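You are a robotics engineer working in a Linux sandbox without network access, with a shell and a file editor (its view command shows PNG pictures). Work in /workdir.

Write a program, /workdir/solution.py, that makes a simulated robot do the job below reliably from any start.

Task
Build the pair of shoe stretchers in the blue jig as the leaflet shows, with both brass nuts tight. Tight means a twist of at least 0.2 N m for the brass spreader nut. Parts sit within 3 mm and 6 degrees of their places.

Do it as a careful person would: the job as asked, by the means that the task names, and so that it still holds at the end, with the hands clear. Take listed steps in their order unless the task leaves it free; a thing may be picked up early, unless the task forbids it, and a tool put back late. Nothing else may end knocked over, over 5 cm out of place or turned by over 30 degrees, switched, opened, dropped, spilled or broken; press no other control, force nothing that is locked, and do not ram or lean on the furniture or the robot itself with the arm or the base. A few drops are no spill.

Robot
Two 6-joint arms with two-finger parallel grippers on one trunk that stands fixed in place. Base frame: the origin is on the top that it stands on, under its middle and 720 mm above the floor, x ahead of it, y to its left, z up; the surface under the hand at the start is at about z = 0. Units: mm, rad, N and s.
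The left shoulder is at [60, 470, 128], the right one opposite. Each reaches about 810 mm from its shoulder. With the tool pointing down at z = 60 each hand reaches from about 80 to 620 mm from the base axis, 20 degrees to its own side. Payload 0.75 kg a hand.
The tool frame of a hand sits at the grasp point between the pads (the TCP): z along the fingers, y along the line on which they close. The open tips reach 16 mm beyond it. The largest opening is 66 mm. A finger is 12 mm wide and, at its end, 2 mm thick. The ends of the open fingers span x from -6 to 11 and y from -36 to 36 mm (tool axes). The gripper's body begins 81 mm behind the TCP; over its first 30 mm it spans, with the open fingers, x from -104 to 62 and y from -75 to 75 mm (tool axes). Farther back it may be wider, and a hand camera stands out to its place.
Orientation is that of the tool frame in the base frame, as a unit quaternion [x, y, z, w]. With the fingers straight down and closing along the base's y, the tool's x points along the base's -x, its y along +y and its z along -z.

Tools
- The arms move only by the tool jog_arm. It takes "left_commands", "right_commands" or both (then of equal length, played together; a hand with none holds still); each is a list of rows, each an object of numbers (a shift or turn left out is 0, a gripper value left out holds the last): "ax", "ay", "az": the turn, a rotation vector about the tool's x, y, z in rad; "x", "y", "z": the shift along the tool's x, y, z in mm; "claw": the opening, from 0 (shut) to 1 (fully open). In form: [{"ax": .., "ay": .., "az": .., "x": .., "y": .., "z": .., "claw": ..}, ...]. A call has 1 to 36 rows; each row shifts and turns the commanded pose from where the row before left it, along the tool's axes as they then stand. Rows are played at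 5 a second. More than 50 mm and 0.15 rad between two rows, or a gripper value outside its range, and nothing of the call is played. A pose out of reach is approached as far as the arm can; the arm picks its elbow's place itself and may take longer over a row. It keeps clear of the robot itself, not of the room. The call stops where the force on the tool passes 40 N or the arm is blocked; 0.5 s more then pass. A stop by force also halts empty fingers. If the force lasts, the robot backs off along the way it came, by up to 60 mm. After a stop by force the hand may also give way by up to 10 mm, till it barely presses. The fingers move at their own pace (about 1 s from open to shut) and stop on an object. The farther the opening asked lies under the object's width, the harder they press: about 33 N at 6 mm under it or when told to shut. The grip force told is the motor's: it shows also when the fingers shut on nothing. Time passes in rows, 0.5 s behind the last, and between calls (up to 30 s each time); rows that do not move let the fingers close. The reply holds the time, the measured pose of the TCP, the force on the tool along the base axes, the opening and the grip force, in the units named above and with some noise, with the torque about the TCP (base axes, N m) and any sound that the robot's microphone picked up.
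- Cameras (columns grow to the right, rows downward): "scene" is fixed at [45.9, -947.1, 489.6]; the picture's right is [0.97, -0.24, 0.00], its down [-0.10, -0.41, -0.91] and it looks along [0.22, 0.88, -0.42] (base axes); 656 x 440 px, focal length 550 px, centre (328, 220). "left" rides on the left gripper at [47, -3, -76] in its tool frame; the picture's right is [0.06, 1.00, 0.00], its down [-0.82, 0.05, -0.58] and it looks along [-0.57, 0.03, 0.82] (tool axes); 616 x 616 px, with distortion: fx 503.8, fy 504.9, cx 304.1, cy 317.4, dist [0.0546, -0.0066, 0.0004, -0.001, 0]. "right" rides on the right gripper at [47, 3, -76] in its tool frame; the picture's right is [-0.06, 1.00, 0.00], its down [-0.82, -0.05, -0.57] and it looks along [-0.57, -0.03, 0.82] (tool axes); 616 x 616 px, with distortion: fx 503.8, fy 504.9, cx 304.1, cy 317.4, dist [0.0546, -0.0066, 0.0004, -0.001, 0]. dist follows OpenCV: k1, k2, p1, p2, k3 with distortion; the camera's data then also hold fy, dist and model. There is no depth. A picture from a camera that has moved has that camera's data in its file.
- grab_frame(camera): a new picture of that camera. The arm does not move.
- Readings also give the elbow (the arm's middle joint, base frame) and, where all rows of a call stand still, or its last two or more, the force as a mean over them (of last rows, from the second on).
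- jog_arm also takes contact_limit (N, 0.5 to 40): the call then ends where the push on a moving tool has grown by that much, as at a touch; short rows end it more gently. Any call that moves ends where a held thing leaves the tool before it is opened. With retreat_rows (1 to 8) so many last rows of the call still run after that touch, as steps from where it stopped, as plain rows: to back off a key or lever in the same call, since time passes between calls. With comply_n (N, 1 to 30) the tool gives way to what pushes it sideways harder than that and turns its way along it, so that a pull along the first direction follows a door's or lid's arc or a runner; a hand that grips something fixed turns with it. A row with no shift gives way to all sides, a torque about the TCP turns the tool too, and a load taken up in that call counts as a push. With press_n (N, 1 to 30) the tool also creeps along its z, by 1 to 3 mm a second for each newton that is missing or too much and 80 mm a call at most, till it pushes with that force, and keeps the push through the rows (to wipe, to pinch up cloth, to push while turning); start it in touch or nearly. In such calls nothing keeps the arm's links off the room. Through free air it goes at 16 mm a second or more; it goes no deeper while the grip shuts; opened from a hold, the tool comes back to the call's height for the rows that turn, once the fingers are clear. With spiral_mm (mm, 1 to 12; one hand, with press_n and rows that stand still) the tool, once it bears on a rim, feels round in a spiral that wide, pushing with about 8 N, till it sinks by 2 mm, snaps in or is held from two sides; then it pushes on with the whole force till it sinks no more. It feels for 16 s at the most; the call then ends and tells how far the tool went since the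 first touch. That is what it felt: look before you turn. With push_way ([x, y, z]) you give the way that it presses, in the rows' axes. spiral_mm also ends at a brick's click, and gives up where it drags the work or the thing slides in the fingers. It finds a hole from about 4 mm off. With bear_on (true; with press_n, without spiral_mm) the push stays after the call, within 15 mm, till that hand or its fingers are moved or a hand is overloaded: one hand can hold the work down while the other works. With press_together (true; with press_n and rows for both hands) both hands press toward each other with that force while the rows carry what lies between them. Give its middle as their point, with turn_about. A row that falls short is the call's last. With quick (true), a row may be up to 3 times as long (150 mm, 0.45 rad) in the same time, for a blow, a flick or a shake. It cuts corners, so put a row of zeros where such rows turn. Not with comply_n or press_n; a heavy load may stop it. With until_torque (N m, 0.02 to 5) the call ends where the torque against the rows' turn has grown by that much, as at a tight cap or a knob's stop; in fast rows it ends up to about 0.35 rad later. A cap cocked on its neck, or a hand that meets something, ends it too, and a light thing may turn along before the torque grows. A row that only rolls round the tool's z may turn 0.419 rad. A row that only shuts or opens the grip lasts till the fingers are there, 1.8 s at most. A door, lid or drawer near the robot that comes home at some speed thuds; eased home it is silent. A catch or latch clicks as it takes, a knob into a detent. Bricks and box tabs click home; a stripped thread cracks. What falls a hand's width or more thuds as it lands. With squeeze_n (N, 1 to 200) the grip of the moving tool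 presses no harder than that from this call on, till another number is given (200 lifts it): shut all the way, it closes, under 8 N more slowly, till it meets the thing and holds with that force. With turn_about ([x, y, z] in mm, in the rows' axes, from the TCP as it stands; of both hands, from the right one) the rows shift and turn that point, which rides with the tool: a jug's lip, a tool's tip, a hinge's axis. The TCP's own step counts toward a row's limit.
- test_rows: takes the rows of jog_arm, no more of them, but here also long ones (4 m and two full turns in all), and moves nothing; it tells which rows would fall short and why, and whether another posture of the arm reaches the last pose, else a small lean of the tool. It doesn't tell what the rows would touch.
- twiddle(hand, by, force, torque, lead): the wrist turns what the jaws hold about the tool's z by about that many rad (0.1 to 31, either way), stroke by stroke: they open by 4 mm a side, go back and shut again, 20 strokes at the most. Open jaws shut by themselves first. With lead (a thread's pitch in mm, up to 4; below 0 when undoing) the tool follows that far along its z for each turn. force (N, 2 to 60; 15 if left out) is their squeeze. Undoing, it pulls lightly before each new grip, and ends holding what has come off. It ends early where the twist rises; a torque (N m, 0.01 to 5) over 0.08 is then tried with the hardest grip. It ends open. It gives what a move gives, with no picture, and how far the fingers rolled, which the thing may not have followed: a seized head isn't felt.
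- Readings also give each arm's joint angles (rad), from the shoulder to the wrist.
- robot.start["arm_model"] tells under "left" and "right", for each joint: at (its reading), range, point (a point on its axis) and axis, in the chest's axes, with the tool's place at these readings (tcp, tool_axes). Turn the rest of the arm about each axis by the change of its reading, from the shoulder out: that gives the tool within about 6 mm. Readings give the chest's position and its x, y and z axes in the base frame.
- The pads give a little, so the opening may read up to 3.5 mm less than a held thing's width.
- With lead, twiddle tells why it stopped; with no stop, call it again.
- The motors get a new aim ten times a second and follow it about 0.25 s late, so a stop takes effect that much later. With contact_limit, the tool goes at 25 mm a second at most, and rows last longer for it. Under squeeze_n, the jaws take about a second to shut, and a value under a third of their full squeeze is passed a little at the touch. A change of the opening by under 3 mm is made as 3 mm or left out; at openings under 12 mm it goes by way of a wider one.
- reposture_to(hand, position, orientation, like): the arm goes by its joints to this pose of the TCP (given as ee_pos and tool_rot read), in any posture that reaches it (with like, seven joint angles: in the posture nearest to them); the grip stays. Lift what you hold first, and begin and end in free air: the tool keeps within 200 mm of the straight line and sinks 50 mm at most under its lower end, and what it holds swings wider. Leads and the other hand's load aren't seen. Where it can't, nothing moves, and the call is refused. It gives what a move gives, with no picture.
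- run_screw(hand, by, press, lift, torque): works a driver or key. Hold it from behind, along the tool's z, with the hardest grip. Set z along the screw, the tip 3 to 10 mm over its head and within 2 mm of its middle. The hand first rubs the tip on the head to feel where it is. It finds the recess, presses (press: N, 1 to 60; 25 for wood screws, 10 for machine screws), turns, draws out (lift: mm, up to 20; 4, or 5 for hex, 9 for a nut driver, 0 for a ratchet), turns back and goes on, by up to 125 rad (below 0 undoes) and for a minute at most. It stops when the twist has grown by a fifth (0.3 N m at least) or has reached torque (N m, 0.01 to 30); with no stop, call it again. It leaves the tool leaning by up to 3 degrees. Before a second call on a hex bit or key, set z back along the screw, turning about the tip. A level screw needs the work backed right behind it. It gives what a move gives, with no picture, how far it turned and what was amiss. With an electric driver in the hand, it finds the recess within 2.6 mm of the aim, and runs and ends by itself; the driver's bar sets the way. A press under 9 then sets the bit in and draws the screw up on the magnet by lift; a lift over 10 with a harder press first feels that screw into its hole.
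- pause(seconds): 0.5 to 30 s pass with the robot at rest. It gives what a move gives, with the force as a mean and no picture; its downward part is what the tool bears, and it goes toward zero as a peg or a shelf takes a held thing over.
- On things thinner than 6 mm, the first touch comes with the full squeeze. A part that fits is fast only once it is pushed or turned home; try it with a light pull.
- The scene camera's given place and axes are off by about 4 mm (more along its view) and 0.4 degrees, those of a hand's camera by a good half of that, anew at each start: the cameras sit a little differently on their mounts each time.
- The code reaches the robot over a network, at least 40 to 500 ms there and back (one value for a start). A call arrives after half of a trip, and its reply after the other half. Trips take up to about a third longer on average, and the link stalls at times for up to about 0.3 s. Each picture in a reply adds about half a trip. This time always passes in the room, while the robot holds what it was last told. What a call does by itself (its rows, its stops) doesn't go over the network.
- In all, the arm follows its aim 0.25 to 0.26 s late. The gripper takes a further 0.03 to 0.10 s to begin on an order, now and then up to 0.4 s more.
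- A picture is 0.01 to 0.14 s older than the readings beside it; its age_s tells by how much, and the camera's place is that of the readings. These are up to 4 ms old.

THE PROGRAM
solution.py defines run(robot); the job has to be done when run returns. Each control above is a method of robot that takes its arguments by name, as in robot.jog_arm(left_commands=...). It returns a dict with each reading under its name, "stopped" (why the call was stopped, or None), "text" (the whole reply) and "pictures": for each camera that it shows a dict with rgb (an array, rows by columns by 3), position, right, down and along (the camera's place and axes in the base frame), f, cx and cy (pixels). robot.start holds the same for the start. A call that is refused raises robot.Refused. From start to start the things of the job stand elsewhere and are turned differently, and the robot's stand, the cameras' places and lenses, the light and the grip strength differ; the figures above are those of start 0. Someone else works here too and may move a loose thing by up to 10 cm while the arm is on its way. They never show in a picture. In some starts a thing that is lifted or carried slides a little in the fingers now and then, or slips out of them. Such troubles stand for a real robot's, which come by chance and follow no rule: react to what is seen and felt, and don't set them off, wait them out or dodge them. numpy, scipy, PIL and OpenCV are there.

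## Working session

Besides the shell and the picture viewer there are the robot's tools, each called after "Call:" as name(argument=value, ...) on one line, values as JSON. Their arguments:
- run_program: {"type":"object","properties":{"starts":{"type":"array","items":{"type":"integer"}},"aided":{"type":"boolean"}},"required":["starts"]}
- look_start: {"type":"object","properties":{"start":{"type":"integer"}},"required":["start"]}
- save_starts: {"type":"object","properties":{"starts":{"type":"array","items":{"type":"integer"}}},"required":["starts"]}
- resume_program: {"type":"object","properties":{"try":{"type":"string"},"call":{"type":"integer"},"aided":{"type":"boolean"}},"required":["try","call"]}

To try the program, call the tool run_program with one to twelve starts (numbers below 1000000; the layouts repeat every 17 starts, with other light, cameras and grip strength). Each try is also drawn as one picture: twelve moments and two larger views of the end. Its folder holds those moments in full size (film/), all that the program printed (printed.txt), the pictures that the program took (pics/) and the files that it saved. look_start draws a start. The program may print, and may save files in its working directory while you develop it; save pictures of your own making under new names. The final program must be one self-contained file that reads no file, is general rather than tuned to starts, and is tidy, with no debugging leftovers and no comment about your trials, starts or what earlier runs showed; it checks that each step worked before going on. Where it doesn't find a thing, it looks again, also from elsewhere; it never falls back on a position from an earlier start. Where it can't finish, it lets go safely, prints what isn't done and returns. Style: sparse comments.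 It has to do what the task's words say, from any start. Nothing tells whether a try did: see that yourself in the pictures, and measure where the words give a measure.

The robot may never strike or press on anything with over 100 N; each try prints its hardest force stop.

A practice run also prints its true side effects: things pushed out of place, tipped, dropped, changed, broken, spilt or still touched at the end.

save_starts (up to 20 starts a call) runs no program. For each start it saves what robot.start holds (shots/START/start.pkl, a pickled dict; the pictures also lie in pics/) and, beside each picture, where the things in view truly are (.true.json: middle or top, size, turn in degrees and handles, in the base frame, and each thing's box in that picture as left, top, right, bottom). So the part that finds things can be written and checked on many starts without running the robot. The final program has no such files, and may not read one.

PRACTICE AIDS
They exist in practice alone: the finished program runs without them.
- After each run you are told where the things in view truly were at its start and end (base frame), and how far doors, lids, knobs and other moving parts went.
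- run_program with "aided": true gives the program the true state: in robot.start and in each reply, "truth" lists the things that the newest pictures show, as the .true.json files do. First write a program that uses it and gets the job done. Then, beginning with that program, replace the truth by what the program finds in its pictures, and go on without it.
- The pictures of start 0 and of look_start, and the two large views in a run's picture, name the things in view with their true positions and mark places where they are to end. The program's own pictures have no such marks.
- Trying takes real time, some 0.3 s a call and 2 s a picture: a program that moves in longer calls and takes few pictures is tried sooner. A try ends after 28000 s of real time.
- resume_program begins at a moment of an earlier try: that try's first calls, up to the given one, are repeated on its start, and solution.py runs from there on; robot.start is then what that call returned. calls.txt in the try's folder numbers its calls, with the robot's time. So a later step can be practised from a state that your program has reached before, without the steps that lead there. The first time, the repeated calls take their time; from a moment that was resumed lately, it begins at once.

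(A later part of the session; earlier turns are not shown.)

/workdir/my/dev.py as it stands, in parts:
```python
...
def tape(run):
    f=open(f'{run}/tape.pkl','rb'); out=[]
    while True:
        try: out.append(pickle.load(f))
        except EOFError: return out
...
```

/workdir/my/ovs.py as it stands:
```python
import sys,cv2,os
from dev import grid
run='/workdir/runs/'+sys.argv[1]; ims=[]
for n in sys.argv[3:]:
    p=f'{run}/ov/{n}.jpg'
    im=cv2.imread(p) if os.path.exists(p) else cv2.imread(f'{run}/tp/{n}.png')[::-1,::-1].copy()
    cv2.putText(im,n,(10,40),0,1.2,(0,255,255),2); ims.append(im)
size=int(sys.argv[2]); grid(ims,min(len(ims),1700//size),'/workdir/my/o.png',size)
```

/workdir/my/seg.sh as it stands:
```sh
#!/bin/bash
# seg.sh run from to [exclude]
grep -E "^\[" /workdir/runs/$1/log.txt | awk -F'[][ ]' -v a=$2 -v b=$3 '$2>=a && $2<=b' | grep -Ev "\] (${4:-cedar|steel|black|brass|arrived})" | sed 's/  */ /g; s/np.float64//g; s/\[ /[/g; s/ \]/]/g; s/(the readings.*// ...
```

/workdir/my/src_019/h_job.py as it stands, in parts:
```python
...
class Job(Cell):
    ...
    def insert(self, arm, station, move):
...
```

View /workdir/my/o.png

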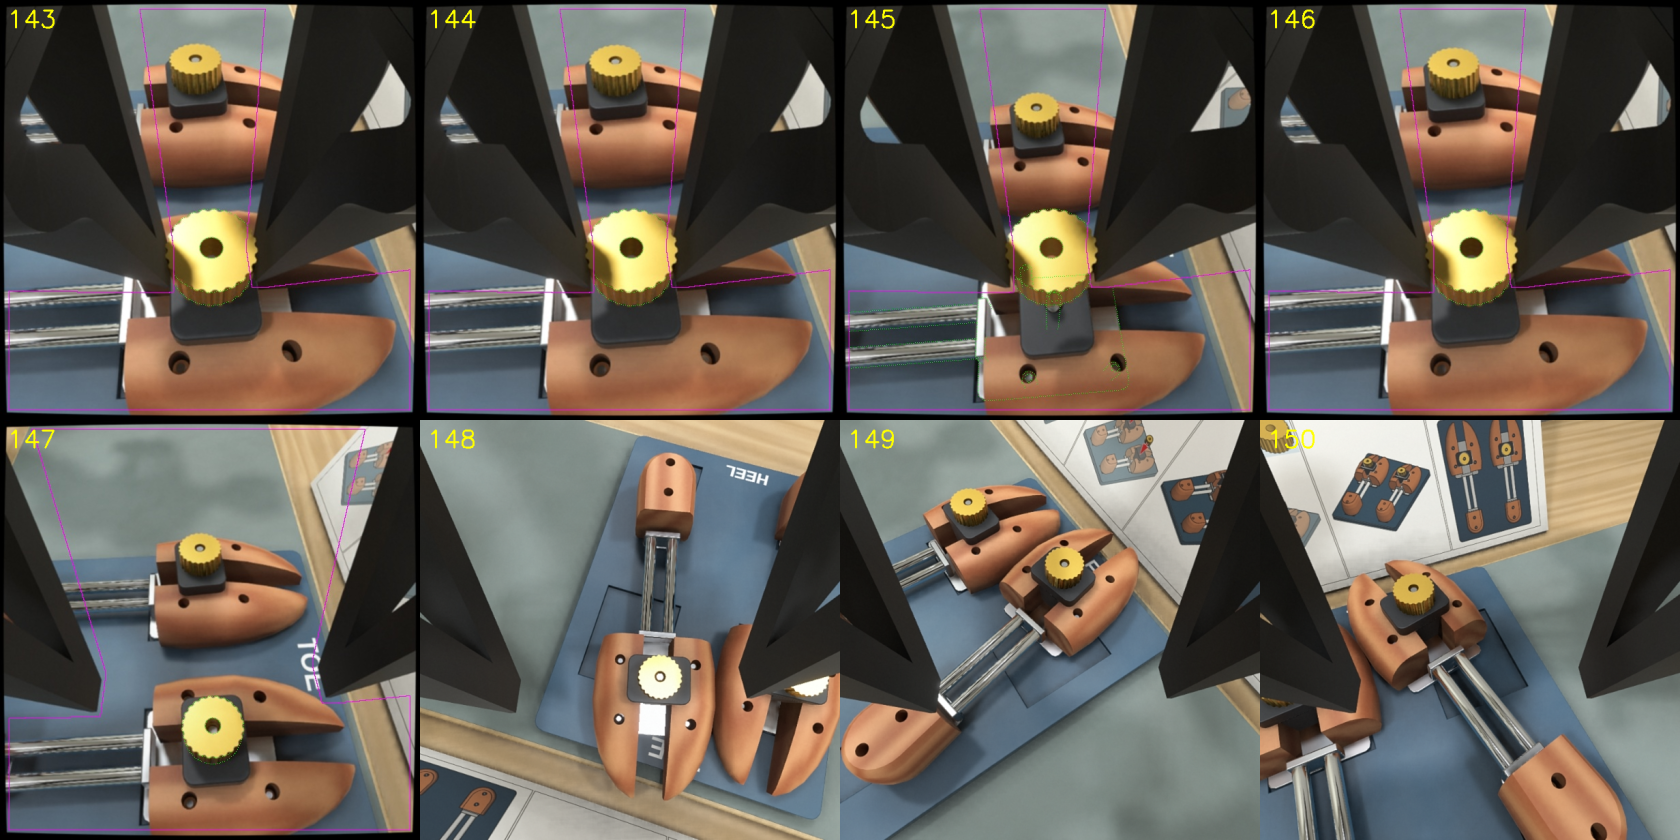

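```bash
cd /workdir/my; cat > calls.py <<'E'
import sys
from dev import *
t=tape('/workdir/runs/'+sys.argv[1]); h=sys.argv[2]
for i in range(int(sys.argv[3]),int(sys.argv[4])+1):
    n,k,d=t[i-1]
    if n=='grab_frame': print(i,'pic'); continue
    rows=k.get(h+'_commands',[])
    tot={a:round(sum(r.get(a,0) for r in rows),2) for a in ('x','y','z','az')}
    cl=[round(r['claw']*66,1) for r in rows if 'claw' in r]
    print(i,'%.0f'%d['time'],len(rows),list(tot.values()),cl or '',np.array(d[h+'_ee_pos']),'F',np.array(d[h+'_ft_force']).round(0),'M',np.array(d[h+'_moment']),d[h+'_gripper_width'],round(d[h+'_grasp_force']),np.array(d[h+'_joint angles'])[[4,6]],(d['stopped'] or '')[:40])
E
python3 calls.py 019_start14 right 738 761 | sed 's/  */ /g'; W=130 ./seg.sh 019_start14 738 765 'cedar|steel|black|brass|twist' | sed 's/\(arrived [a-z]* [0-9.]* \[[^]]*\]\).*/\1/'
```

```text
738 1228 2 [0, 0, 0, 0.5] [400.1 -59. 87.6] F [-2. -0. 1.] M [ 0.12 -0.2 0.13] 24.2 23 [0.07 2.73] 
739 1229 1 [3.7, -2.84, -6.07, -0.02] [400.1 -59. 87.6] F [8. 9. 4.] M [-0.18 0.14 -0.12] 24.2 23 [0.07 2.73] 
740 1230 1 [0, 0, 0, 0] [34.0] [400. -58.9 87.6] F [-3. -2. -1.] M [ 0.01 -0.12 -0.15] 33.9 0 [0.07 2.73] 
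741 1233 14 [0, 0, 0, -5.48] [401. -58.1 88.8] F [5. 6. 1.] M [-0.06 0.13 -0.13] 33.9 0 [ 0.07 -2.74] 
742 1234 1 [0, 0, 0, 0] [0.0] [401.3 -58.3 88.3] F [5. 5. 2.] M [-0.13 0.02 -0.07] 24.6 22 [ 0.07 -2.75] 
743 1235 1 [-1.48, 0.89, 3.38, 0.0] [401.6 -58.2 88.4] F [ 9. 10. 6.] M [-0.19 -0.04 -0.09] 24.6 23 [ 0.07 -2.76] 
744 1236 2 [0, 0, 0, 0.5] [401.7 -59.1 88.1] F [-3. -3. 0.] M [-0.05 -0.23 0.11] 24.6 23 [ 0.07 -2.27] 
745 1237 2 [0, 0, 0, 0.5] [401.7 -59.8 88. ] F [5. 6. 5.] M [-0.05 -0.13 0.16] 24.6 23 [ 0.07 -1.77] 
746 1238 2 [0, 0, 0, 0.5] [401.3 -60.6 88. ] F [ 0. -0. 3.] M [-0.06 -0.08 0.13] 24.6 23 [ 0.07 -1.26] 
747 1239 2 [0, 0, 0, 0.5] [400.8 -60.7 87.9] F [0. 1. 3.] M [ 0.01 -0.15 0.15] 24.2 23 [ 0.07 -0.77] 
748 1240 2 [0, 0, 0, 0.5] [399.7 -60.8 88. ] F [-4. -6. 1.] M [-0.06 -0.25 0.15] 24.2 22 [ 0.07 -0.27] 
749 1241 2 [0, 0, 0, 0.5] [399. -60.2 87.9] F [4. 5. 6.] M [-0.21 0.07 0.15] 24.2 23 [0.07 0.23] 
750 1242 2 [0, 0, 0, 0.5] [398.4 -59.2 87.7] F [-0. 0. 1.] M [-0.1 0.03 0.13] 24.2 23 [0.07 0.73] 
751 1243 2 [0, 0, 0, 0.5] [398.1 -58.5 87.7] F [6. 7. 5.] M [-0.21 0.11 0.18] 24.2 23 [0.07 1.23] 
752 1244 2 [0, 0, 0, 0.5] [398.4 -58.1 87.7] F [4. 6. 3.] M [-0.12 0.11 0.14] 24.2 23 [0.07 1.73] 
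753 1245 2 [0, 0, 0, 0.5] [398.9 -58.1 87.5] F [-0. 0. 1.] M [0. 0.03 0.13] 24.2 23 [0.07 2.23] 
754 1246 2 [0, 0, 0, 0.5] [399.8 -58.1 87.6] F [ 2. 1. -0.] M [ 0.06 -0.04 0.11] 24.2 23 [0.07 2.73] 
755 1247 1 [2.45, -0.16, -3.3, -0.02] [399.9 -57.7 87.3] F [ 8. 10. 4.] M [-0.16 0.13 -0.14] 24.2 23 [0.07 2.73] 
756 1248 1 [0, 0, 0, 0] [34.0] [399.4 -58. 87.3] F [-3. -1. -1.] M [ 0.06 -0.13 -0.08] 33.9 0 [0.07 2.72] 
757 1251 14 [0, 0, 0, -5.48] [400.8 -59.7 92.8] F [-8. -8. -1.] M [ 0.06 -0.13 -0.09] 33.9 0 [ 0.07 -2.75] 
758 1253 8 [-0.95, 5.7, 5.99, 0.0] [400.8 -59.8 88.6] F [0. 1. 3.] M [-0.07 0.12 -0.13] 33.9 0 [ 0.07 -2.76] 
759 1255 1 [0, 0, 0, 0] [0.0] [401. -60.5 85.9] F [2. 3. 2.] M [-0.02 0.12 -0.07] 0.0 18 [ 0.07 -2.76] 
760 1256 0 [0, 0, 0, 0] [401. -60.6 85.7] F [2. 3. 3.] M [-0.04 0.09 -0.04] 0.0 17 [ 0.07 -2.76] 
761 1257 0 [0, 0, 0, 0] [401. -60.7 85.5] F [0. 2. 2.] M [-0.02 0.12 -0.04] 0.0 18 [ 0.07 -2.76] 
[739 p147 t1229] arrived right 0 [-0. -0. 0.]
[742 p147 t1234] straddle [0.99 1.39 -1.62] 3.103820434402536 24.6
[743 p147 t1235] arrived right 0 [1.4 0.8 1.5]
[755 p147 t1247] arrived right 0 [0.1 0.4 -0.3]
[758 p147 t1253] arrived right 0.25 [0.8 -0.5 -1.4]
[758 p147 t1253] settle 12 [0.84 -0.53 -1.39]
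[759 p147 t1255] straddle [0.84 -0.53 -1.39] 0.7428263126624728 0.0
[759 p147 t1255] TROUBLE the grip on the nut has failed
[762 p147 t1258] arrived right 0 [0.9 1. 0.2]
[763 p147 t1260] arrived right 1.0 [-0.7 -1.6 -3.8]
[764 p147 t1261] arrived right 1.0 [-1.5 -0.3 -1.3]
```

```bash
cd /workdir/my; cat > arr.py <<'E'
import sys,re,ast,numpy as np
np.set_printoptions(precision=1,suppress=True,linewidth=200)
def arrivals(run):
    out=[]
    for l in open(f'/workdir/runs/{run}/log.txt'):
        m=re.match(r'\[(\d+) p\S+ t(\d+)\] arrived (\w+) (\S+) \[([^\]]*)\] (\[.*?\]) (\[.*?\]) (\[.*?\])',l)
        if m: out.append((int(m[1]),m[3],float(m[4]),np.array(m[5].split(),float),*[np.array(ast.literal_eval(m[i])) for i in (6,7,8)]))
    return out
if __name__=='__main__':
    for n,h,g,lag,q,d,run in arrivals(sys.argv[1]):
        if int(sys.argv[2])<=n<=int(sys.argv[3]): print(n,h[0],round(g,2),lag,'q',(q*1000).round().astype(int),'c-q',(d*1000).round().astype(int),'run',(run*1000).round().astype(int))
E
python3 arr.py 019_start14 638 661 | sed 's/  */ /g'; python3 calls.py 019_start14 right 646 660 | sed 's/  */ /g'
```

```text
638 r 1.0 [0.2 0.5 0.5] q [ 860 693 855 49 1611 -607] c-q [ -1 -2 -44 -1 41 1] run [ -1 -7 -75 0 81 1]
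639 r 1.0 [-1.2 -1.7 9.4] q [ 860 695 823 47 1655 -604] c-q [ -1 19 -37 1 41 -2] run [0 0 1 0 0 0]
641 r 1.0 [-0.3 0.5 3.2] q [ 864 722 867 38 1600 -604] c-q [ -2 24 -28 -2 39 -8] run [-10 10 59 -9 -60 -7]
643 r 0.0 [-0.2 1.3 1.7] q [ 863 732 890 44 1570 -614] c-q [ -4 20 -13 3 29 -7] run [ -2 0 37 7 -40 -3]
644 r 0.0 [-0.4 -0.5 0.5] q [ 863 732 889 45 1575 -615] c-q [ 3 13 -36 0 36 -2] run [0 0 0 0 0 0]
646 r 1.0 [-0.9 -1.3 -2.4] q [ 862 724 730 45 1732 -616] c-q [ -2 45 -92 0 73 -9] run [ -1 15 -206 0 194 -3]
649 r 1.0 [-0.5 0.6 -9.1] q [ 854 712 874 66 1593 -2714] c-q [ -3 4 -38 1 48 -13] run [ -8 -51 193 19 -172 -2102]
651 r 1.0 [-3. 6.7 11.4] q [ 866 697 928 63 1522 -2755] c-q [-15 32 -8 -5 30 -9] run [-10 8 81 -8 -88 -8]
652 r 0.5 [ 2.6 -3.1 -6.3] q [ 846 709 966 65 1497 -2754] c-q [ -7 24 -16 -7 37 -5] run [-10 6 49 -8 -55 -8]
653 r 0.33 [ 2.4 -3.4 -4.8] q [ 847 709 960 63 1506 -2757] c-q [ -3 20 -14 -6 32 0] run [-10 6 49 -8 -55 -8]
654 r 0.25 [ 1.8 -3.7 -4.5] q [ 849 704 969 59 1499 -2752] c-q [ -3 24 -23 -2 38 -3] run [-10 6 49 -8 -55 -8]
655 r 0.25 [ 2. -3.6 -2.8] q [ 848 705 962 61 1506 -2754] c-q [ 0 23 -19 -3 32 -1] run [-10 6 49 -8 -55 -8]
656 r 0.25 [ 0.2 -3.2 -3.9] q [ 851 698 978 61 1493 -2750] c-q [ -2 29 -36 -2 45 -4] run [-10 6 49 -8 -55 -8]
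657 r 0.25 [ 1.1 -2.2 -2.9] q [ 851 703 965 61 1501 -2752] c-q [ -1 24 -28 -2 40 -2] run [-10 6 49 -8 -55 -8]
658 r 0.25 [ 0.9 -1.2 -2.2] q [ 852 703 963 61 1500 -2747] c-q [ -2 24 -28 -2 41 -6] run [-10 6 49 -8 -55 -8]
659 r 0.25 [ 0.4 -1.6 -1.1] q [ 853 699 965 59 1501 -2750] c-q [ -2 27 -31 1 41 -4] run [-10 6 49 -8 -55 -8]
661 r 0.0 [-0.7 -0.4 -1.9] q [ 856 705 961 61 1504 -2752] c-q [ -4 22 -26 0 36 -2] run [ 0 0 2 0 -3 0]
646 1114 8 [3.61, 1.27, -51.35, -0.01] [399.5 -60.1 148.8] F [-8. -9. -4.] M [ 0.04 -0.07 -0.09] 42.9 0 [ 0.04 -0.62] 
647 1115 1 [0, 0, 0, 0] [66.0] [399.4 -60.1 152.7] F [-11. -13. -4.] M [ 0.03 -0.14 -0.08] 65.9 0 [ 0.04 -0.62] 
648 pic
649 1120 19 [2.16, -0.0, 30.55, -2.09] [34.0] [400. -58.9 111.9] F [12. 14. 1.] M [-0.04 0.17 -0.09] 33.9 0 [ 0.07 -2.71] 
650 1121 1 [0, 0, 0, -0.03] [399.5 -59.7 115. ] F [-4. -4. -4.] M [ 0.07 -0.02 -0.12] 33.9 0 [ 0.07 -2.75] 
651 1123 8 [3.06, 2.91, 31.35, 0.0] [397.6 -52.8 104. ] F [ 2. 8. 14.] M [-0.29 -0.04 -0.17] 33.5 0 [ 0.06 -2.75] 
652 1125 8 [0.28, 7.69, 10.62, 0.02] [403.1 -62.3 86.3] F [-1. 2. 6.] M [-0.09 0.07 -0.11] 33.9 0 [ 0.07 -2.75] 
653 1127 8 [-1.49, -1.51, -2.78, -0.0] [402.9 -62.6 87.8] F [1. 2. 3.] M [-0.04 0.09 0.08] 33.9 0 [ 0.06 -2.76] 
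654 1130 8 [-1.06, -0.88, -1.43, -0.0] [402.3 -62.9 88.1] F [1. 1. 3.] M [-0.07 0.11 -0.11] 33.9 1 [ 0.06 -2.75] 
655 1132 8 [-0.77, -0.53, -1.26, -0.0] [402.5 -62.8 89.8] F [-0. 1. 3.] M [-0.03 0.13 -0.09] 33.9 0 [ 0.06 -2.75] 
656 1134 8 [-0.8, -0.53, -0.79, -0.0] [400.7 -62.4 88.7] F [-1. 0. 3.] M [-0.05 0.13 -0.01] 33.9 0 [ 0.06 -2.75] 
657 1136 8 [-0.47, -0.26, -1.32, -0.0] [401.6 -61.5 89.7] F [1. 2. 2.] M [-0.06 0.09 -0.07] 33.9 0 [ 0.06 -2.75] 
658 1138 8 [-0.72, -0.15, -0.89, -0.0] [401.4 -60.5 90.4] F [0. 1. 3.] M [ 0.03 0.06 -0.12] 33.9 0 [ 0.06 -2.75] 
659 1140 8 [-0.76, 0.09, -0.73, -0.0] [400.9 -60.9 91.5] F [0. 0. 4.] M [-0.05 0.06 -0.02] 33.9 0 [ 0.06 -2.75] 
660 1141 1 [0, 0, 0, 0] [0.0] [399.8 -59.7 90.1] F [-7. -6. -0.] M [ 0.07 -0.08 -0.06] 24.6 23 [ 0.06 -2.75] 
```

```bash
cd /workdir/my; cat > strokes.py <<'E'
import sys,re,numpy as np
for run in sys.argv[1:]:
    cur=None; print('==',run)
    def done():
        global cur
        if cur:
            p=np.array(cur['p']).reshape(-1,2); tw=cur['t']
            print(' ',cur['n'],'miss',cur['m'],'tips %.1f w %s'%(cur['h'],cur['w']),'wander %.1f'%(np.hypot(*p.T).max() if len(p) else 0), 'n',len(p), ' '.join(f'{a}:{b}/{c}' for a,b,c in tw if a<0.2 and a!=0 or b>0.21)[:150])
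        cur=None
    for l in open(f'/workdir/runs/{run}/log.txt'):
        m=re.match(r'\[(\d+) .*?\] straddle \[(.*?)\] (\S+) (\S+)',l)
        if m: done(); cur=dict(n=m[1],m=np.array(m[2].split(),float).round(1),h=float(m[3]),w=m[4],p=[],t=[])
        m=re.match(r'\[(\d+) .*?\] twist (\S+) (\S+) (\S+) (\S+) \[(.*?)\]',l)
        if m and cur: cur['p'].append(np.array(m[6].split(),float)); cur['t'].append((float(m[2]),float(m[3]),m[5]))
        if 'NUT' in l or 'TROUBLE' in l: done(); print(l.strip()[:90])
E
python3 strokes.py 019_start0 019_start4 019_start6 019_start7 019_start12 | sed 's/  */ /g'
```

```text
== 019_start0
[185 p68 t420] TROUBLE the grip on the left toe half has failed
 426 miss [-0.1 0.2 1.1] tips 7.2 w 24.9 wander 1.0 n 11 
 442 miss [-0.1 0. 0.9] tips 8.0 w 24.6 wander 0.5 n 11 
 458 miss [ 1. -0.4 1.6] tips 8.1 w 24.0 wander 2.4 n 11 
 474 miss [0.7 0.4 2.1] tips 8.3 w 24.8 wander 1.1 n 11 
 490 miss [ 1.2 -0.4 2.4] tips 8.1 w 24.8 wander 2.8 n 11 
 507 miss [-0.1 0.1 1.2] tips 6.1 w 24.0 wander 0.7 n 11 
 523 miss [ 0.1 -0.2 0.2] tips 5.0 w 24.8 wander 0.7 n 15 0.1:0.21/24.6 0.1:0.26/24.6 0.1:0.28/24.6 0.1:0.35/24.6 0.1:0.43/24.8
[541 p125 t1044] NUT True 6 -0.5261296340187158
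 572 miss [-0.1 0.7 2.2] tips 8.9 w 24.6 wander 1.2 n 11 
 588 miss [0.6 1.7 1. ] tips 8.0 w 24.8 wander 2.2 n 11 
 604 miss [-0.1 1.2 0.7] tips 7.2 w 24.8 wander 2.1 n 11 
 620 miss [0.7 0.8 0.2] tips 6.4 w 23.8 wander 1.5 n 11 
 636 miss [-0.4 0.6 0.8] tips 6.6 w 24.6 wander 1.2 n 11 
 652 miss [0.6 0.2 1.2] tips 6.3 w 24.8 wander 1.1 n 11 
 668 miss [0. 1.4 0.6] tips 5.3 w 24.9 wander 1.8 n 11 0.5:0.42/23.8
[682 p133 t1242] NUT True 6 -0.5285315958253705
== 019_start4
 487 miss [ 0.2 -0.6 0.7] tips 8.0 w 24.2 wander 1.5 n 11 
 503 miss [ 1.3 -0.8 0.5] tips 7.6 w 24.2 wander 2.4 n 11 
 520 miss [ 0.3 -0.8 0.8] tips 4.5 w 25.0 wander 1.9 n 11 
 536 miss [ 1.1 0.1 -2.9] tips 3.4 w 25.0 wander 2.4 n 11 
 552 miss [ 0.9 -1.5 -0.9] tips 5.5 w 24.2 wander 2.5 n 11 
 569 miss [-0.4 -0.7 0.1] tips 5.1 w 25.0 wander 2.3 n 11 
 587 miss [ 0.1 -1.1 -0. ] tips 2.2 w 24.6 wander 2.0 n 15 0.5:0.25/24.2 0.1:0.27/24.2 0.1:0.29/24.2 0.1:0.29/24.2 0.1:0.28/24.2 0.1:0.33/24.2
 609 miss [ 0.9 -0.1 0. ] tips 2.0 w 25.0 wander 0.9 n 5 0.1:0.31/25.4 0.1:0.21/25.0 0.1:0.15/25.0 0.1:0.12/24.6 0.1:0.44/24.2
[617 p136 t1084] NUT True 7 -0.6072696008866671
[695 p153 t1227] TROUBLE the hand does not come to rest round the nut
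 711 miss [ 0.4 -0.5 -1.4] tips 5.5 w 24.2 wander 1.2 n 11 
 727 miss [ 0.9 1.2 -0.3] tips 7.5 w 24.6 wander 2.0 n 11 
 743 miss [-0.1 1. 0. ] tips 7.1 w 25.0 wander 1.1 n 11 
 759 miss [0. 0.5 1.2] tips 7.8 w 25.0 wander 1.6 n 11 
 775 miss [ 0.5 -0.5 2.8] tips 8.8 w 24.6 wander 1.3 n 11 
 792 miss [0.1 0.5 0.8] tips 5.7 w 25.0 wander 0.6 n 11 
 808 miss [-0.6 0.2 -0.7] tips 4.7 w 25.0 wander 1.1 n 12 0.5:0.31/24.2 0.1:0.37/24.2 0.1:0.43/24.2
[823 p156 t1380] NUT True 6 0.6827657393238695
== 019_start6
 439 miss [ 0.4 1.2 -2.3] tips 4.2 w 24.8 wander 2.0 n 11 
 455 miss [ 0.4 -0.5 -2. ] tips 5.0 w 23.8 wander 1.4 n 11 
 471 miss [-0.1 0. -1.6] tips 5.3 w 24.4 wander 0.9 n 11 
 487 miss [ 1.3 -0.8 0.8] tips 7.1 w 24.6 wander 3.1 n 11 
 503 miss [ 1.4 -0.1 1.7] tips 7.4 w 24.6 wander 3.4 n 11 
 519 miss [ 1. -1.5 1.6] tips 6.9 w 23.8 wander 2.5 n 11 
 536 miss [-1. -0.7 0.5] tips 4.7 w 24.6 wander 2.2 n 15 0.5:0.22/24.4 0.1:0.18/24.4 0.1:0.28/24.4 0.1:0.3/24.4 0.1:0.34/24.4 0.1:0.36/24.4 0.1:0.46/24.4
[554 p129 t945] NUT True 6 -0.4536171801736657
[569 p133 t972] TROUBLE the right arm was stopped on its way
 603 miss [0.8 0.6 4. ] tips 9.2 w 24.8 wander 0.8 n 11 
 619 miss [-0.1 1.2 1. ] tips 8.0 w 24.6 wander 0.5 n 11 
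 635 miss [-0.8 1.7 2.2] tips 8.2 w 23.8 wander 2.7 n 11 
 652 miss [ 0.5 0.2 -0.5] tips 4.7 w 24.6 wander 2.4 n 11 
 668 miss [-0.3 1.6 -1.3] tips 4.5 w 24.8 wander 1.7 n 11 
 684 miss [ 0.2 1. -0.7] tips 4.6 w 24.4 wander 1.6 n 11 
 700 miss [-0.6 0.4 -0.9] tips 4.0 w 24.0 wander 1.2 n 12 0.5:0.29/23.8 0.1:0.38/23.8 0.1:0.48/23.8
[715 p141 t1157] NUT True 6 -0.4703583944251335
== 019_start7
 513 miss [-0.5 0.5 2. ] tips 7.2 w 24.6 wander 2.8 n 11 
 529 miss [-1.2 0.3 0.2] tips 7.3 w 25.1 wander 1.5 n 11 
 545 miss [-0.1 -1.4 0.9] tips 7.6 w 24.6 wander 2.2 n 11 
 561 miss [ 1.2 -0.5 0.9] tips 7.1 w 24.2 wander 1.4 n 11 
 577 miss [ 1.2 -0.3 2.2] tips 7.7 w 25.1 wander 3.0 n 11 
 594 miss [ 0.4 0. -1.9] tips 3.1 w 25.1 wander 0.6 n 11 
 610 miss [ 1. -0.1 -1.3] tips 3.6 w 24.0 wander 1.5 n 13 0.5:0.29/24.0 0.1:0.37/24.0 0.1:0.39/24.2 0.1:0.44/24.2
[626 p154 t1227] NUT True 6 -0.500532121366561
 660 miss [ 0.2 -0.4 0.7] tips 7.8 w 25.1 wander 0.4 n 11 
 676 miss [0.4 0.2 2.5] tips 9.4 w 24.2 wander 0.8 n 12 0.1:0.13/24.2
 694 miss [-0.1 0.6 2.1] tips 8.4 w 24.4 wander 1.5 n 11 
 711 miss [0.1 0.2 1.4] tips 7.2 w 25.1 wander 1.0 n 11 
 727 miss [-0. 0. 1.8] tips 7.6 w 25.1 wander 0.4 n 11 
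 744 miss [ 0.1 -0.2 1.2] tips 4.9 w 24.2 wander 0.6 n 11 
 760 miss [-0.1 -0.1 -0.7] tips 4.2 w 24.9 wander 1.1 n 12 0.5:0.34/24.2 0.1:0.39/24.2 0.1:0.4/24.6
[775 p162 t1444] NUT True 6 -0.47339564357103825
== 019_start12
[412 p117 t862] TROUBLE the grip on the wedge has failed
 520 miss [-0.8 0.3 1.1] tips 8.0 w 25.0 wander 0.6 n 11 
 537 miss [-0.6 0.2 -0.4] tips 6.3 w 24.1 wander 0.6 n 11 
 553 miss [ 0.6 -0.5 -0.8] tips 5.7 w 24.1 wander 1.0 n 11 
 569 miss [ 0.1 0.5 -0.3] tips 6.0 w 25.0 wander 1.3 n 11 
 585 miss [ 1.3 -1.3 1.4] tips 6.8 w 24.4 wander 2.5 n 11 
 604 miss [ 0.5 0.3 -0.7] tips 4.3 w 23.9 wander 0.7 n 11 
 620 miss [ 0.9 -1.4 -0.2] tips 4.5 w 24.4 wander 3.1 n 11 0.5:0.32/24.3 0.1:0.4/24.3
[634 p145 t1218] NUT True 6 -0.45166406219267685
 699 miss [ 0.4 -0.9 -4.1] tips 1.8 w 25.0 wander 1.7 n 11 
 716 miss [ 0.2 -0.4 -1.3] tips 4.8 w 23.8 wander 1.8 n 11 
 735 miss [ 0.5 0.3 -1.8] tips 3.9 w 24.4 wander 1.6 n 11 
 752 miss [ 0.2 -1.2 -2.4] tips 2.7 w 25.0 wander 1.1 n 11 
[776 p157 t1467] TROUBLE the hand does not come to rest round the nut
[798 p160 t1515] TROUBLE the hand does not come to rest round the nut
 818 miss [ 0.4 -0.7 -3.2] tips 1.2 w 23.8 wander 0.8 n 23 0.5:0.22/23.8 0.5:0.29/23.8 0.1:0.26/23.8 0.1:0.35/23.8 0.1:0.3/23.8 0.1:0.25/23.8 0.1:0.28/23.8 0.1:0.29/23.8 0.1:0.34/23.8 0.1:0.35/23.8 0.1:0.31/23
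 847 miss [-0.4 0.3 -2. ] tips 3.5 w 24.7 wander 0.7 n 11 
 863 miss [ 0.8 -0. -1.3] tips 4.4 w 25.0 wander 2.6 n 11 0.5:0.26/25.0
 879 miss [ 0.5 0.8 -1.1] tips 4.0 w 23.9 wander 5.4 n 7 0.5:0.34/23.9 0.1:0.4/23.8 0.1:0.47/23.8 0.1:0.48/23.9 0.1:0.48/24.1 0.1:0.34/23.5 0.1:0.21/22.4
 894 miss [ 1.2 0.4 -1.7] tips 2.3 w 23.8 wander 4.2 n 5 0.1:0.38/23.9 0.1:0.48/23.9 0.1:0.26/23.4 0.1:0.2/22.8 0.1:0.29/21.8
 907 miss [-0.1 -0.2 -1.1] tips 0.6 w 23.8 wander 2.8 n 7 0.5:0.46/23.9 0.1:0.46/23.8 0.1:0.48/23.9 0.1:0.52/23.9 0.1:0.48/23.9 0.1:0.52/23.9 0.1:0.58/23.9
[917 p163 t1682] NUT True 5 0.40744983578191807
```

```bash
cd /workdir/my; W=150 ./seg.sh 019_start0 158 200 'steel|black|brass|arrived|review'; echo; W=150 ./seg.sh 019_start4 178 195 'steel|black|brass|arrived|review';  echo; W=150 ./seg.sh 019_start12 205 235 'steel|black|brass|arrived|review'; echo; W=150 ./seg.sh 019_start12 400 426 'steel|arrived|review'; python3 ovs.py 019_start0 420 67 68 69 70
```

```text
[159 p64 t360] confirm left toe half 0.98 0.2 0.1 0
[161 p64 t364] settle 1 [-0.43 2.22 0.02]
[162 p64 t366] settle 2 [-0.17 -1.28 0.39]
[163 p64 t369] settle 3 [-0.1 -0.02 0.36]
[164 p64 t372] at grip [[1.14 1.01 0.61]]
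[165 p64 t373] gripped 31.6 32.8
[167 p65 t375] load 0.93 [-0.21 0.44 -0.12 0.06 -0.09 0.77] 31.6
[167 p65 t375] -- left toe half 1
[167 p65 t375] plan left toe half 9.1 176 [(0, 1, 0), (79, 1, 0), (79, 0, 778), (1, 0, 778)]
[169 p66 t383] load 0.93 [0.01 0.02 0.01 0.01 -0.04 0.01] 31.6
[170 p66 t386] settle 1 [8.33 -0.13 -0.59]
[171 p66 t388] settle 2 [1.38 0.25 -0.18]
[172 p66 t390] put [1.32 0.35 0.49]
[177 p67 t396] rests 0.96 ((4.392642755870836), (0.01048887878824939))
[177 p67 t396] -- left toe half 1
[177 p67 t396] plan left toe half 9.5 257 [(0, 1, 487), (78, 1, 487), (78, 0, 777), (1, 0, 777)]
[177 p67 t396] plan left toe half 2.9 116 [(0, 0, 777), (1, 0, 777)]
[180 p68 t409] confirm left toe half 0.97 0.3 0.1 0
[182 p68 t413] settle 1 [0.32 -1.18 -0.69]
[183 p68 t415] settle 2 [0.11 0.88 -0.17]
[184 p68 t418] at grip [[1.06 -0.49 0.44]]
[185 p68 t420] gripped 0.0 32.8
[185 p68 t420] TROUBLE the grip on the left toe half has failed
[195 p71 t439] instead 0.42 ('left toe half', array([-199.19, 139.21, 16.54]))
[195 p71 t439] cedar [-218.97 200.86 7.7] 0.81 0.95 left toe half
[195 p71 t439] -- left toe half 1
[195 p71 t439] plan left toe half 9.6 265 [(0, 1, 488), (37, 1, 488), (37, 0, 777), (1, 0, 777)]
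[195 p71 t439] plan left toe half 3.1 110 [(0, 0, 777), (1, 0, 777)]
[197 p72 t450] confirm left toe half 0.97 0.3 0.1 0
[199 p72 t454] settle 1 [0.92 0.75 -0.49]
[200 p72 t457] at grip [[3.21 0.38 1.06]]

[179 p67 t357] confirm left toe half 0.26 0.3 0.2 0
[185 p70 t370] instead 0.52 ('left toe half', array([20.69, -227.73, 26.48]))
[185 p70 t370] cedar [-4.67 -229.74 18.] 0.75 0.94 left toe half
[185 p70 t370] -- left toe half 1
[185 p70 t370] plan left toe half 9.3 227 [(0, 1, 486), (37, 1, 486), (37, 0, 777), (1, 0, 777)]
[185 p70 t370] plan left toe half 9.0 225 [(0, 1, 486), (37, 1, 486), (37, 0, 777), (1, 0, 777)]
[187 p71 t386] confirm left toe half 0.96 0.3 0.1 0
[189 p71 t389] settle 1 [0.94 -0.78 -1.59]
[190 p71 t391] settle 2 [0.59 0.81 0.31]
[191 p71 t394] at grip [[0.66 0.36 0.08]]
[192 p71 t395] gripped 32.0 32.8
[194 p72 t397] load 0.93 [0.25 0.45 -0.29 0.07 0.07 0.42] 32.0
[194 p72 t397] -- left toe half 1
[194 p72 t397] plan left toe half 8.9 163 [(0, 1, 0), (76, 1, 0), (76, 0, 778), (1, 0, 778)]

[206 p72 t442] confirm left toe half 0.91 0.5 0.6 0
[208 p72 t445] settle 1 [-0.19 0.47 1.51]
[209 p72 t448] at grip [[0.66 1.42 -1.8]]
[210 p72 t450] gripped 31.6 32.8
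[212 p73 t452] load 0.93 [-0.13 0.18 0.16 0.74 -0.18 0.84] 31.6
[212 p73 t452] -- left toe half 1
[212 p73 t452] plan left toe half 8.7 141 [(0, 1, 0), (51, 1, 0), (51, 0, 778), (1, 0, 778)]
[214 p74 t458] load 0.93 [-0.02 0.01 -0. 0.06 -0.02 0.11] 31.5
[215 p74 t461] settle 1 [3.29 -0.05 -0.56]
[216 p74 t463] settle 2 [0.88 -1.11 -0.63]
[217 p74 t465] put [0.86 -0.09 0.77]
[222 p75 t471] rests 0.48 ((1.9573280615173334), (0.0020746630079807914))
[229 p78 t494] instead 0.93 ('left toe half', array([-244.83, 66.86, 18.1]))
[229 p78 t494] -- left toe half 1
[229 p78 t494] plan left toe half 8.5 166 [(0, 1, 486), (51, 1, 486), (51, 0, 777), (1, 0, 777)]
[229 p78 t494] plan left toe half 2.0 86 [(0, 0, 777), (1, 0, 777)]
[231 p79 t503] confirm left toe half 0.95 0.3 0.1 1
[233 p79 t507] settle 1 [1.77 -0.8 -0.03]
[234 p79 t510] settle 2 [0.43 -0.08 -2.19]
[235 p79 t513] at grip [[1.45 1.35 -0.18]]

[402 p116 t837] SET heel block -1 0.95 0.97 [-0.26 -0.47 -0.02] [-0.24 -0.73 -0.33 -0.31 0.12 -0.43]
[402 p116 t837] -- wedge 1
[402 p116 t837] plan wedge 2.2 134 [(0, 0, 192), (2, 0, 192)]
[402 p116 t837] plan wedge 3.1 48 [(0, 0, 194), (2, 0, 194)]
[405 p117 t847] confirm wedge 0.93 0.1 0.3 0
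[407 p117 t851] settle 1 [1.72 -0.03 -0.17]
[408 p117 t854] settle 2 [1.23 0.99 0.44]
[409 p117 t856] settle 3 [-1.42 0.06 -0.67]
[410 p117 t858] settle 4 [-0.56 0.82 -0.08]
[411 p117 t860] at grip [[-0.24 1.05 -0.43]]
[412 p117 t862] gripped 0.0 30.0
[412 p117 t862] TROUBLE the grip on the wedge has failed
[422 p120 t879] instead 0.0 None
[422 p120 t879] black [100.71 366.22 18.] 0.83 0.88 wedge
[422 p120 t879] -- wedge 1
[422 p120 t879] plan wedge 3.1 48 [(0, 0, 194), (2, 0, 194)]
[422 p120 t879] plan wedge 2.3 155 [(0, 0, 192), (2, 0, 192)]
[424 p121 t885] confirm wedge 0.9 0.2 0.0 0
[426 p121 t889] settle 1 [-0.17 -1.02 -0.81]
```

View /workdir/my/o.png

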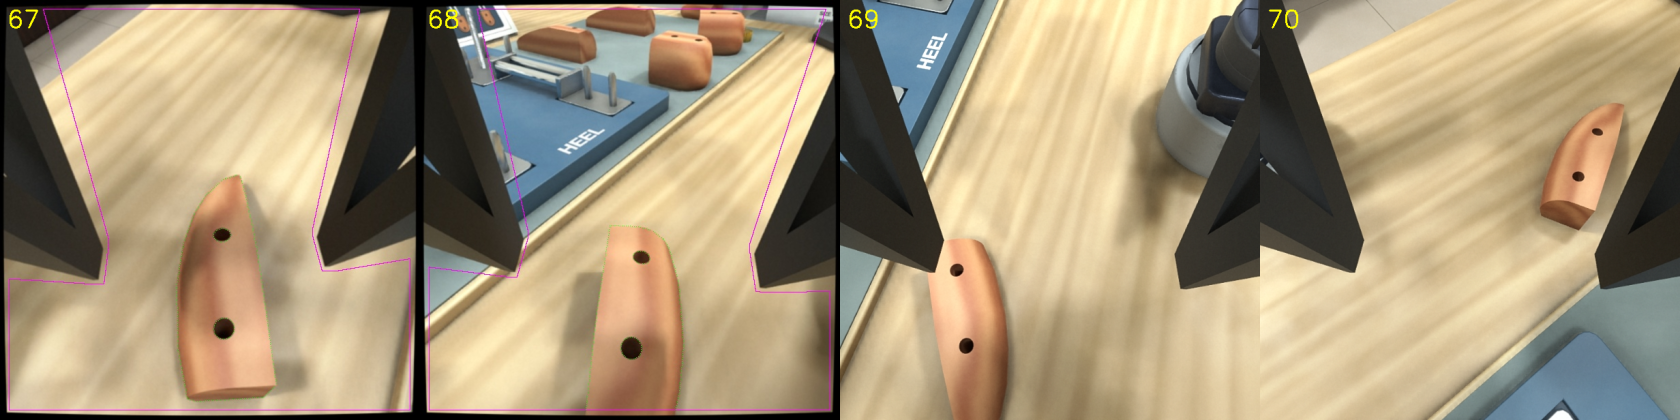

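```bash
cd /workdir/my; X='cedar|steel|black|brass|arrived|review|plan|--|STOPPED'; W=130 ./seg.sh 019_start4 300 350 "$X"; echo;  W=130 ./seg.sh 019_start12 163 183 "$X"; echo; W=130 ./seg.sh 019_start12 430 448 "$X"; echo; W=130 ./seg.sh 019_start12 650 670 "$X"; grep -h "review spine" /workdir/runs/019_start*/log.txt | awk '{print $7,$(NF-8),$(NF-7),$(NF-6)}' | head -0
```

```text
[301 p95 t592] load 0.95 [0.16 0.1 -0.23 -0.62 0.2 0.03] 32.0
[303 p96 t596] load 0.93 [0.01 0.02 -0. 0.04 0.06 0.02] 32.0
[303 p96 t596] spine 0.49 [-0.21 0.23 0. -0. -0. 0.07]
[303 p96 t596] miss [-0.35 3.4 25. -0.36 3.52 25.25] slack [-0.07 -0.18 -0.]
[304 p96 t598] settle 1 [2.58 -4.03 0.89 2.59 -4.16 0.95]
[305 p96 t600] settle 2 [-0.2 0.46 3. -0.19 0.16 3.1]
[306 p97 t600] load 0.93 [-0.01 -0. -0.01 0.05 -0.06 0.06] 32.0
[306 p97 t600] spine 0.72 [-0.07 0.1 0. 0. -0. 0.04]
[306 p97 t600] miss [-0.04 0.66 2.85 -0.02 0.37 3.04] slack [-0.09 -0.21 -0.01]
[307 p97 t602] down [1.91 -0.14 27.67]
[307 p97 t602] BLOCKED
[310 p98 t605] load 0.93 [0.03 0.02 0.01 -0.04 0.08 0.02] 32.0
[310 p98 t605] spine 0.77 [-0.15 0.09 0. 0. -0. 0.03]
[310 p98 t605] miss [1.11 -0.5 22.95 1.11 -0.56 23.02] slack [0.02 -0.1 0.02]
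[311 p98 t608] settle 1 [-0.53 0.69 2.58 -0.54 0.78 2.46]
[312 p98 t610] settle 2 [0.83 -0.91 -6.05 0.83 -1.02 -6.13]
[313 p98 t612] settle 3 [-0.75 -0.03 -1.71 -0.75 -0.04 -2.1]
[314 p98 t614] settle 4 [-1.07 -1.04 -2.88 -1.07 -1.1 -2.93]
[315 p98 t616] settle 5 [0.22 -0.38 3.54 0.22 -0.28 3.53]
[316 p99 t616] load 0.93 [-0.01 -0.02 -0.01 0.05 -0.08 0.13] 32.0
[316 p99 t616] spine 0.79 [0.01 0.02 -0. 0. 0. 0.01]
[316 p99 t616] miss [0.53 -0.27 3.42 0.53 -0.21 3.51] slack [-0.19 -0.12 -0.08]
[317 p99 t618] down [0.12 -0.7 20.93]
[318 p99 t620] home [0.69 -0.23 0.42]
[323 p100 t626] SET right toe half -1 0.98 0.98 [0.02 -0.41 0.01] [-0.07 -0.4 0.46 -0.03 0.08 0.1]
[325 p101 t631] confirm heel block 0.95 0.2 0.1 0
[327 p101 t634] settle 1 [1.29 4.03 2.41]
[328 p101 t636] settle 2 [-0.04 0.55 -1.42]
[329 p101 t639] at grip [[-0.15 -1.04 0.55]]
[330 p101 t641] gripped 44.9 45.2
[332 p102 t643] load 0.96 [0.14 0.19 0.42 0.48 0.18 0.72] 44.9
[334 p103 t650] load 0.96 [0. 0.03 0.01 -0.09 -0.02 0.02] 44.9
[334 p103 t650] spine 0.8 [0.1 -0.57 0. -0. -0. -0.03]
[334 p103 t650] miss [-3.23 0.64 26.01 -3.23 0.55 26.03] slack [-0.02 -0.04 0.44]
[335 p103 t653] settle 1 [1.71 -0.75 -1.94 1.71 -0.72 -2.05]
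[336 p103 t655] settle 2 [0.68 1.17 3.08 0.68 1.22 3.21]
[337 p103 t657] settle 3 [0.21 -1.02 -5.53 0.21 -0.98 -5.38]
[338 p103 t659] settle 4 [-0.03 -0.75 -1.06 -0.03 -0.72 -1.12]
[339 p103 t662] settle 5 [0.36 -0.43 -0.29 0.36 -0.35 -0.24]
[340 p104 t662] load 0.96 [0.01 -0.01 -0.01 0.02 -0.01 -0.] 44.9
[340 p104 t662] spine 0.65 [0.1 -0.71 0. -0. -0. -0.2]
[340 p104 t662] miss [-0.26 0.06 0.26 -0.26 0.08 0.37] slack [-0.2 -0.02 0.02]
[341 p104 t664] down [1.51 -0. 25.6]
[341 p104 t664] BLOCKED
[344 p105 t667] load 0.95 [-0.01 -0.02 0.01 0.01 -0.3 -0.01] 44.9
[344 p105 t667] spine 0.66 [-0.41 0.03 -0. 0. 0. -0.2]
[344 p105 t667] miss [0.89 -0.23 27.4 0.89 -0.15 27.46] slack [0.21 -0.47 0.06]
[345 p105 t670] settle 1 [-0.89 0.64 6.11 -0.89 0.69 6.04]
[346 p105 t672] settle 2 [-0.36 0.3 6.43 -0.36 0.15 6.33]
[347 p105 t674] settle 3 [0.53 0.18 4.33 0.53 0.19 4.26]
[348 p105 t676] settle 4 [0.58 2.12 10.37 0.58 2.07 10.22]
[349 p105 t678] settle 5 [-0.1 1.77 8.73 -0.1 1.78 8.67]
[350 p106 t678] load 0.95 [0. 0.01 0.01 -0.03 -0. 0.01] 44.9
[350 p106 t678] spine 0.69 [-0.39 -0.23 0. 0. 0. 0.11]
[350 p106 t678] miss [-0.25 1.58 8.84 -0.25 1.6 8.83] slack [-0.09 0.11 0.05]

[163 p61 t349] settle 6 [-1.14 -0.36 0.92 -1.14 -0.94 0.85]
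[164 p61 t352] settle 7 [0.05 0.71 1.82 0.05 0.97 1.61]
[165 p61 t354] settle 8 [-0.29 0.67 1.65 -0.3 0.08 1.92]
[166 p62 t354] load 0.75 [0.02 -0. 0.02 0.07 -0.05 0.04] 25.4
[166 p62 t354] miss [-1.23 1.48 1.36 -1.23 0.81 1.24] slack [-0.07 -0.13 -0.04]
[167 p62 t357] settle 9 [0.11 -0.08 1.42 0.11 -0.92 1.82]
[168 p62 t359] settle 10 [0.93 -1.08 1.58 0.93 0.16 2.08]
[169 p62 t362] settle 11 [1.83 0.14 -3.83 1.83 0.92 -4.23]
[170 p62 t364] settle 12 [0.46 0.45 -4.38 0.46 0.67 -4.68]
[171 p62 t366] settle 13 [-0.86 0.19 1.46 -0.86 -0.44 1.23]
[172 p63 t366] load 0.75 [-0.01 -0.01 0.01 -0.04 0.05 -0.04] 25.4
[172 p63 t366] miss [-1.66 0.63 0.88 -1.66 -0.14 0.63] slack [0. -0.02 0.03]
[173 p63 t368] touch
[173 p63 t368] down [0.39 1.01 3.37]
[173 p63 t368] BLOCKED
[176 p64 t372] load 0.78 [-0.02 -0.06 -0. -0.09 -0.18 -0.07] 25.4
[176 p64 t372] miss [-2.4 0.86 28.25 -2.4 0.07 26.89] slack [-0.25 -0.11 0.27]
[177 p64 t374] settle 1 [-2.33 0.63 3.94 -2.34 -0.88 3.89]
[178 p64 t377] settle 2 [0.28 0.65 0.78 0.28 -0.09 0.86]
[179 p64 t379] settle 3 [0.81 -0.05 1.38 0.81 -1. 1.81]
[180 p64 t382] settle 4 [0.19 -0.24 2.1 0.18 -0.61 3.06]
[181 p65 t382] load 0.76 [0.04 0.05 0.02 0.14 -0.05 0.07] 25.4
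[181 p65 t382] miss [-1. 0.19 2.16 -1. -0.48 2.71] slack [-0.09 -0.12 0.09]
[182 p65 t384] settle 5 [-0.95 -0.04 0.33 -0.95 -1.47 0.4]
[183 p65 t386] settle 6 [0.21 -0.56 2.52 0.21 -0.66 2.26]

[430 p122 t894] load 0.9 [0.53 0.18 0.33 0.44 -1.75 -0.77] 28.9
[432 p123 t902] load 0.88 [-0.2 0.06 -0.12 -0.5 1.76 -0.08] 28.9
[432 p123 t902] spine 0.53 [0.07 0.21 -0.01 -0. 0. 0.17]
[432 p123 t902] miss [-0.16 1.28 28.27] slack [0.06 0.05 -0.09]
[433 p123 t905] settle 1 [1.6 1.23 -0.57]
[434 p123 t908] settle 2 [-0.27 -0.03 -7.6]
[435 p123 t910] settle 3 [-0.48 -0.07 -3.01]
[436 p124 t910] load 0.83 [-0. -0.04 -0.01 -0.25 0.01 -0.08] 28.9
[436 p124 t910] spine 0.53 [-0.06 -0.26 -0. 0. 0. -0.04]
[436 p124 t910] miss [-0.55 1.03 -3.18] slack [0.03 0.08 -0.01]
[437 p124 t913] settle 4 [-0.15 -0.25 2.45]
[438 p125 t913] load 0.86 [0.01 0.01 -0. -0. -0.01 0.] 28.9
[438 p125 t913] spine 0.55 [0.02 -0.23 -0. 0. 0. -0.13]
[438 p125 t913] miss [-0.23 0.85 2.27] slack [-0.02 0.22 -0.07]
[439 p125 t915] down [1.83 0.53 38.04]
[439 p125 t915] BLOCKED
[442 p126 t919] load 0.9 [-0. 0.02 -0.01 0.02 -0.01 0.04] 28.9
[442 p126 t919] spine 0.52 [0.08 -0.51 0. 0. 0. -0.08]
[442 p126 t919] miss [2.12 2.52 23.19] slack [0.11 0.15 -0.14]
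[443 p126 t922] settle 1 [-1.76 2.5 -4.35]
[444 p126 t924] settle 2 [0.89 0.27 2.58]
[445 p126 t926] settle 3 [-0.61 0.08 -3.46]
[446 p127 t926] load 0.87 [0.01 -0.06 -0.01 -0.22 0.02 -0.1] 28.9
[446 p127 t926] spine 0.54 [-0.04 0.14 -0. 0. 0. -0.03]
[446 p127 t926] miss [-0.59 1.17 -5.26] slack [-0.07 0.18 -0.11]
[447 p127 t929] settle 4 [0.47 -0.29 3.46]
[448 p128 t929] load 0.87 [0. 0.04 -0.01 0.07 -0.02 0.1] 28.9
[448 p128 t929] spine 0.55 [-0.01 0.13 0. 0. 0. 0.02]
[448 p128 t929] miss [0.35 0.86 3.24] slack [0.2 0.23 -0.07]

[650 p150 t1249] load 0.77 [-0.2 -0.09 -0.24 -0.02 -0.75 -0.17] 24.4
[652 p151 t1258] load 0.68 [-0.11 -0.02 -0.06 -0.21 2.27 -0.24] 24.4
[652 p151 t1258] spine 0.57 [0.17 -0.05 -0.01 -0. 0. 0.03]
[652 p151 t1258] miss [-5.36 -0.39 24.49] slack [0.06 0.02 -0.03]
[653 p151 t1260] settle 1 [2.19 -1.48 -0.09]
[654 p151 t1263] settle 2 [-1.61 0.36 -3.71]
[655 p151 t1265] settle 3 [-0.7 0.7 2.82]
[656 p151 t1267] settle 4 [1.53 -0.77 0.52]
[657 p151 t1270] settle 5 [-0.78 0.01 -1.81]
[658 p152 t1270] load 0.74 [-0. 0.02 -0. -0.43 -1.93 -0.14] 24.3
[658 p152 t1270] miss [-0.79 -0.4 -2.58] slack [0.09 0.03 0.13]
[659 p152 t1272] touch
[659 p152 t1272] down [-0.52 0.12 10.02]
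[659 p152 t1272] BLOCKED
[662 p153 t1275] load 0.71 [-0.09 -0.02 -0.05 -0.03 0.74 -0.06] 24.3
[662 p153 t1275] spine 0.56 [0.06 0.07 -0. -0.01 0. 0.03]
[662 p153 t1275] miss [-0.36 -4. 23.78] slack [-0.05 0.09 0.02]
[663 p153 t1278] settle 1 [-0.99 -1.81 -0.93]
[664 p153 t1280] settle 2 [2.16 -1.24 0.09]
[665 p153 t1282] settle 3 [-0.82 1.19 1.16]
[666 p153 t1284] settle 4 [0.43 -1.62 1.09]
[667 p153 t1287] settle 5 [0.77 -1.35 2.67]
[668 p154 t1287] load 0.7 [0.05 -0.01 0.03 0.13 -0.36 -0.11] 24.3
[668 p154 t1287] miss [1.03 -0.93 2.24] slack [0.08 -0.03 -0.07]
[669 p154 t1290] settle 6 [2.33 -1.25 2.76]
[670 p154 t1292] settle 7 [-1.78 -0.3 1.54]
```

```bash
cd /workdir/my; cat > t19.py <<'E'
from dev import *
for s in (0,4,6,7,12,14):
    t=tape(f'/workdir/runs/019_start{s}')
    for h in ('left','right'):
        back=[];run=[];gf=[];zs=[]
        for i,(n,k,d) in enumerate(t):
            rows=k.get(h+'_commands')
            if rows and set(rows[0])=={'az'}:
                a=sum(r['az'] for r in rows)
                if a<-3: back.append(d[h+'_moment'][2]); zs.append(d[h+'_ee_pos'][2]-t[i-1][2][h+'_ee_pos'][2])
                if a>0.45: run.append(d[h+'_moment'][2]); gf.append(d[h+'_grasp_force'])
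        print(s,h,'back %.3f %.3f'%(np.mean(back),np.std(back)),'run %.3f %.3f'%(np.median(run),np.subtract(*np.percentile(run,(84,16)))/2),'grip %.1f'%np.median(gf),np.array(zs).round(1))
E
python3 t19.py; python3 - <<'E'
import sys; sys.path.insert(0,'/workdir/my')
from dev import *
import glob
for r in sorted(glob.glob('/workdir/runs/01[2-8]_*')):
    try: t=tape(r)
    except Exception: continue
    print(r[14:],[round(float(np.percentile([d[h+'_grasp_force'] for n,k,d in t if h+'_grasp_force' in d and d[h+'_grasp_force']>8] or [0],50))) for h in('left','right')],end='; ')
E
```

```text
0 left back -0.065 0.014 run 0.115 0.020 grip 33.1 [0.2 0.9 0.7 0.4 2.9 0.4]
0 right back -0.070 0.022 run 0.110 0.020 grip 33.0 [ 0.1 -2.4 -0.2  0.5  0.7  0. ]
4 left back -0.093 0.010 run 0.140 0.025 grip 19.9 [ 0.2  2.5 -0.7  0.9  1.   1.4  0.1]
4 right back -0.102 0.031 run 0.130 0.025 grip 20.0 [ 2.6  1.3  1.4  0.8  3.2 -0.7]
6 left back -0.092 0.009 run 0.120 0.025 grip 33.0 [1.6 0.7 2.2 1.3 0.2 1. ]
6 right back -0.102 0.020 run 0.120 0.020 grip 32.9 [-0.1  1.6 -0.7  0.4  1.1  0.1]
7 left back -0.088 0.007 run 0.130 0.020 grip 22.0 [0.9 0.8 0.2 1.6 1.4 1.4]
7 right back -0.073 0.016 run 0.110 0.020 grip 21.9 [1.8 2.6 1.9 0.5 0.2 0.1]
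12 left back -0.078 0.013 run 0.110 0.020 grip 33.0 [3.8 0.3 1.  1.2 0.8 1.3]
12 right back -0.106 0.010 run 0.150 0.025 grip 33.0 [ 0.   0.  -1.1 -0.1  0.1  1.6  0.4]
14 left back -0.063 0.027 run 0.100 0.025 grip 23.0 [-1.4 -0.7  0.   0.2  0.4  0.2]
14 right back -0.098 0.016 run 0.140 0.020 grip 23.1 [ 0.6 -0.4 -1.3 -0.3  1.2  5.5]
012_start0 [33, 33]; 012_start6 [33, 33]; 012_start8 [27, 27]; 014_start8 [27, 0]; 016_start8 [27, 0]; 017_start8 [27, 0]; 018_start0 [33, 33]; 018_start10 [33, 33]; 018_start3 [33, 33]; 018_start5 [32, 0]; 018_start6 [33, 33]; 018_start7 [22, 0]; 
```

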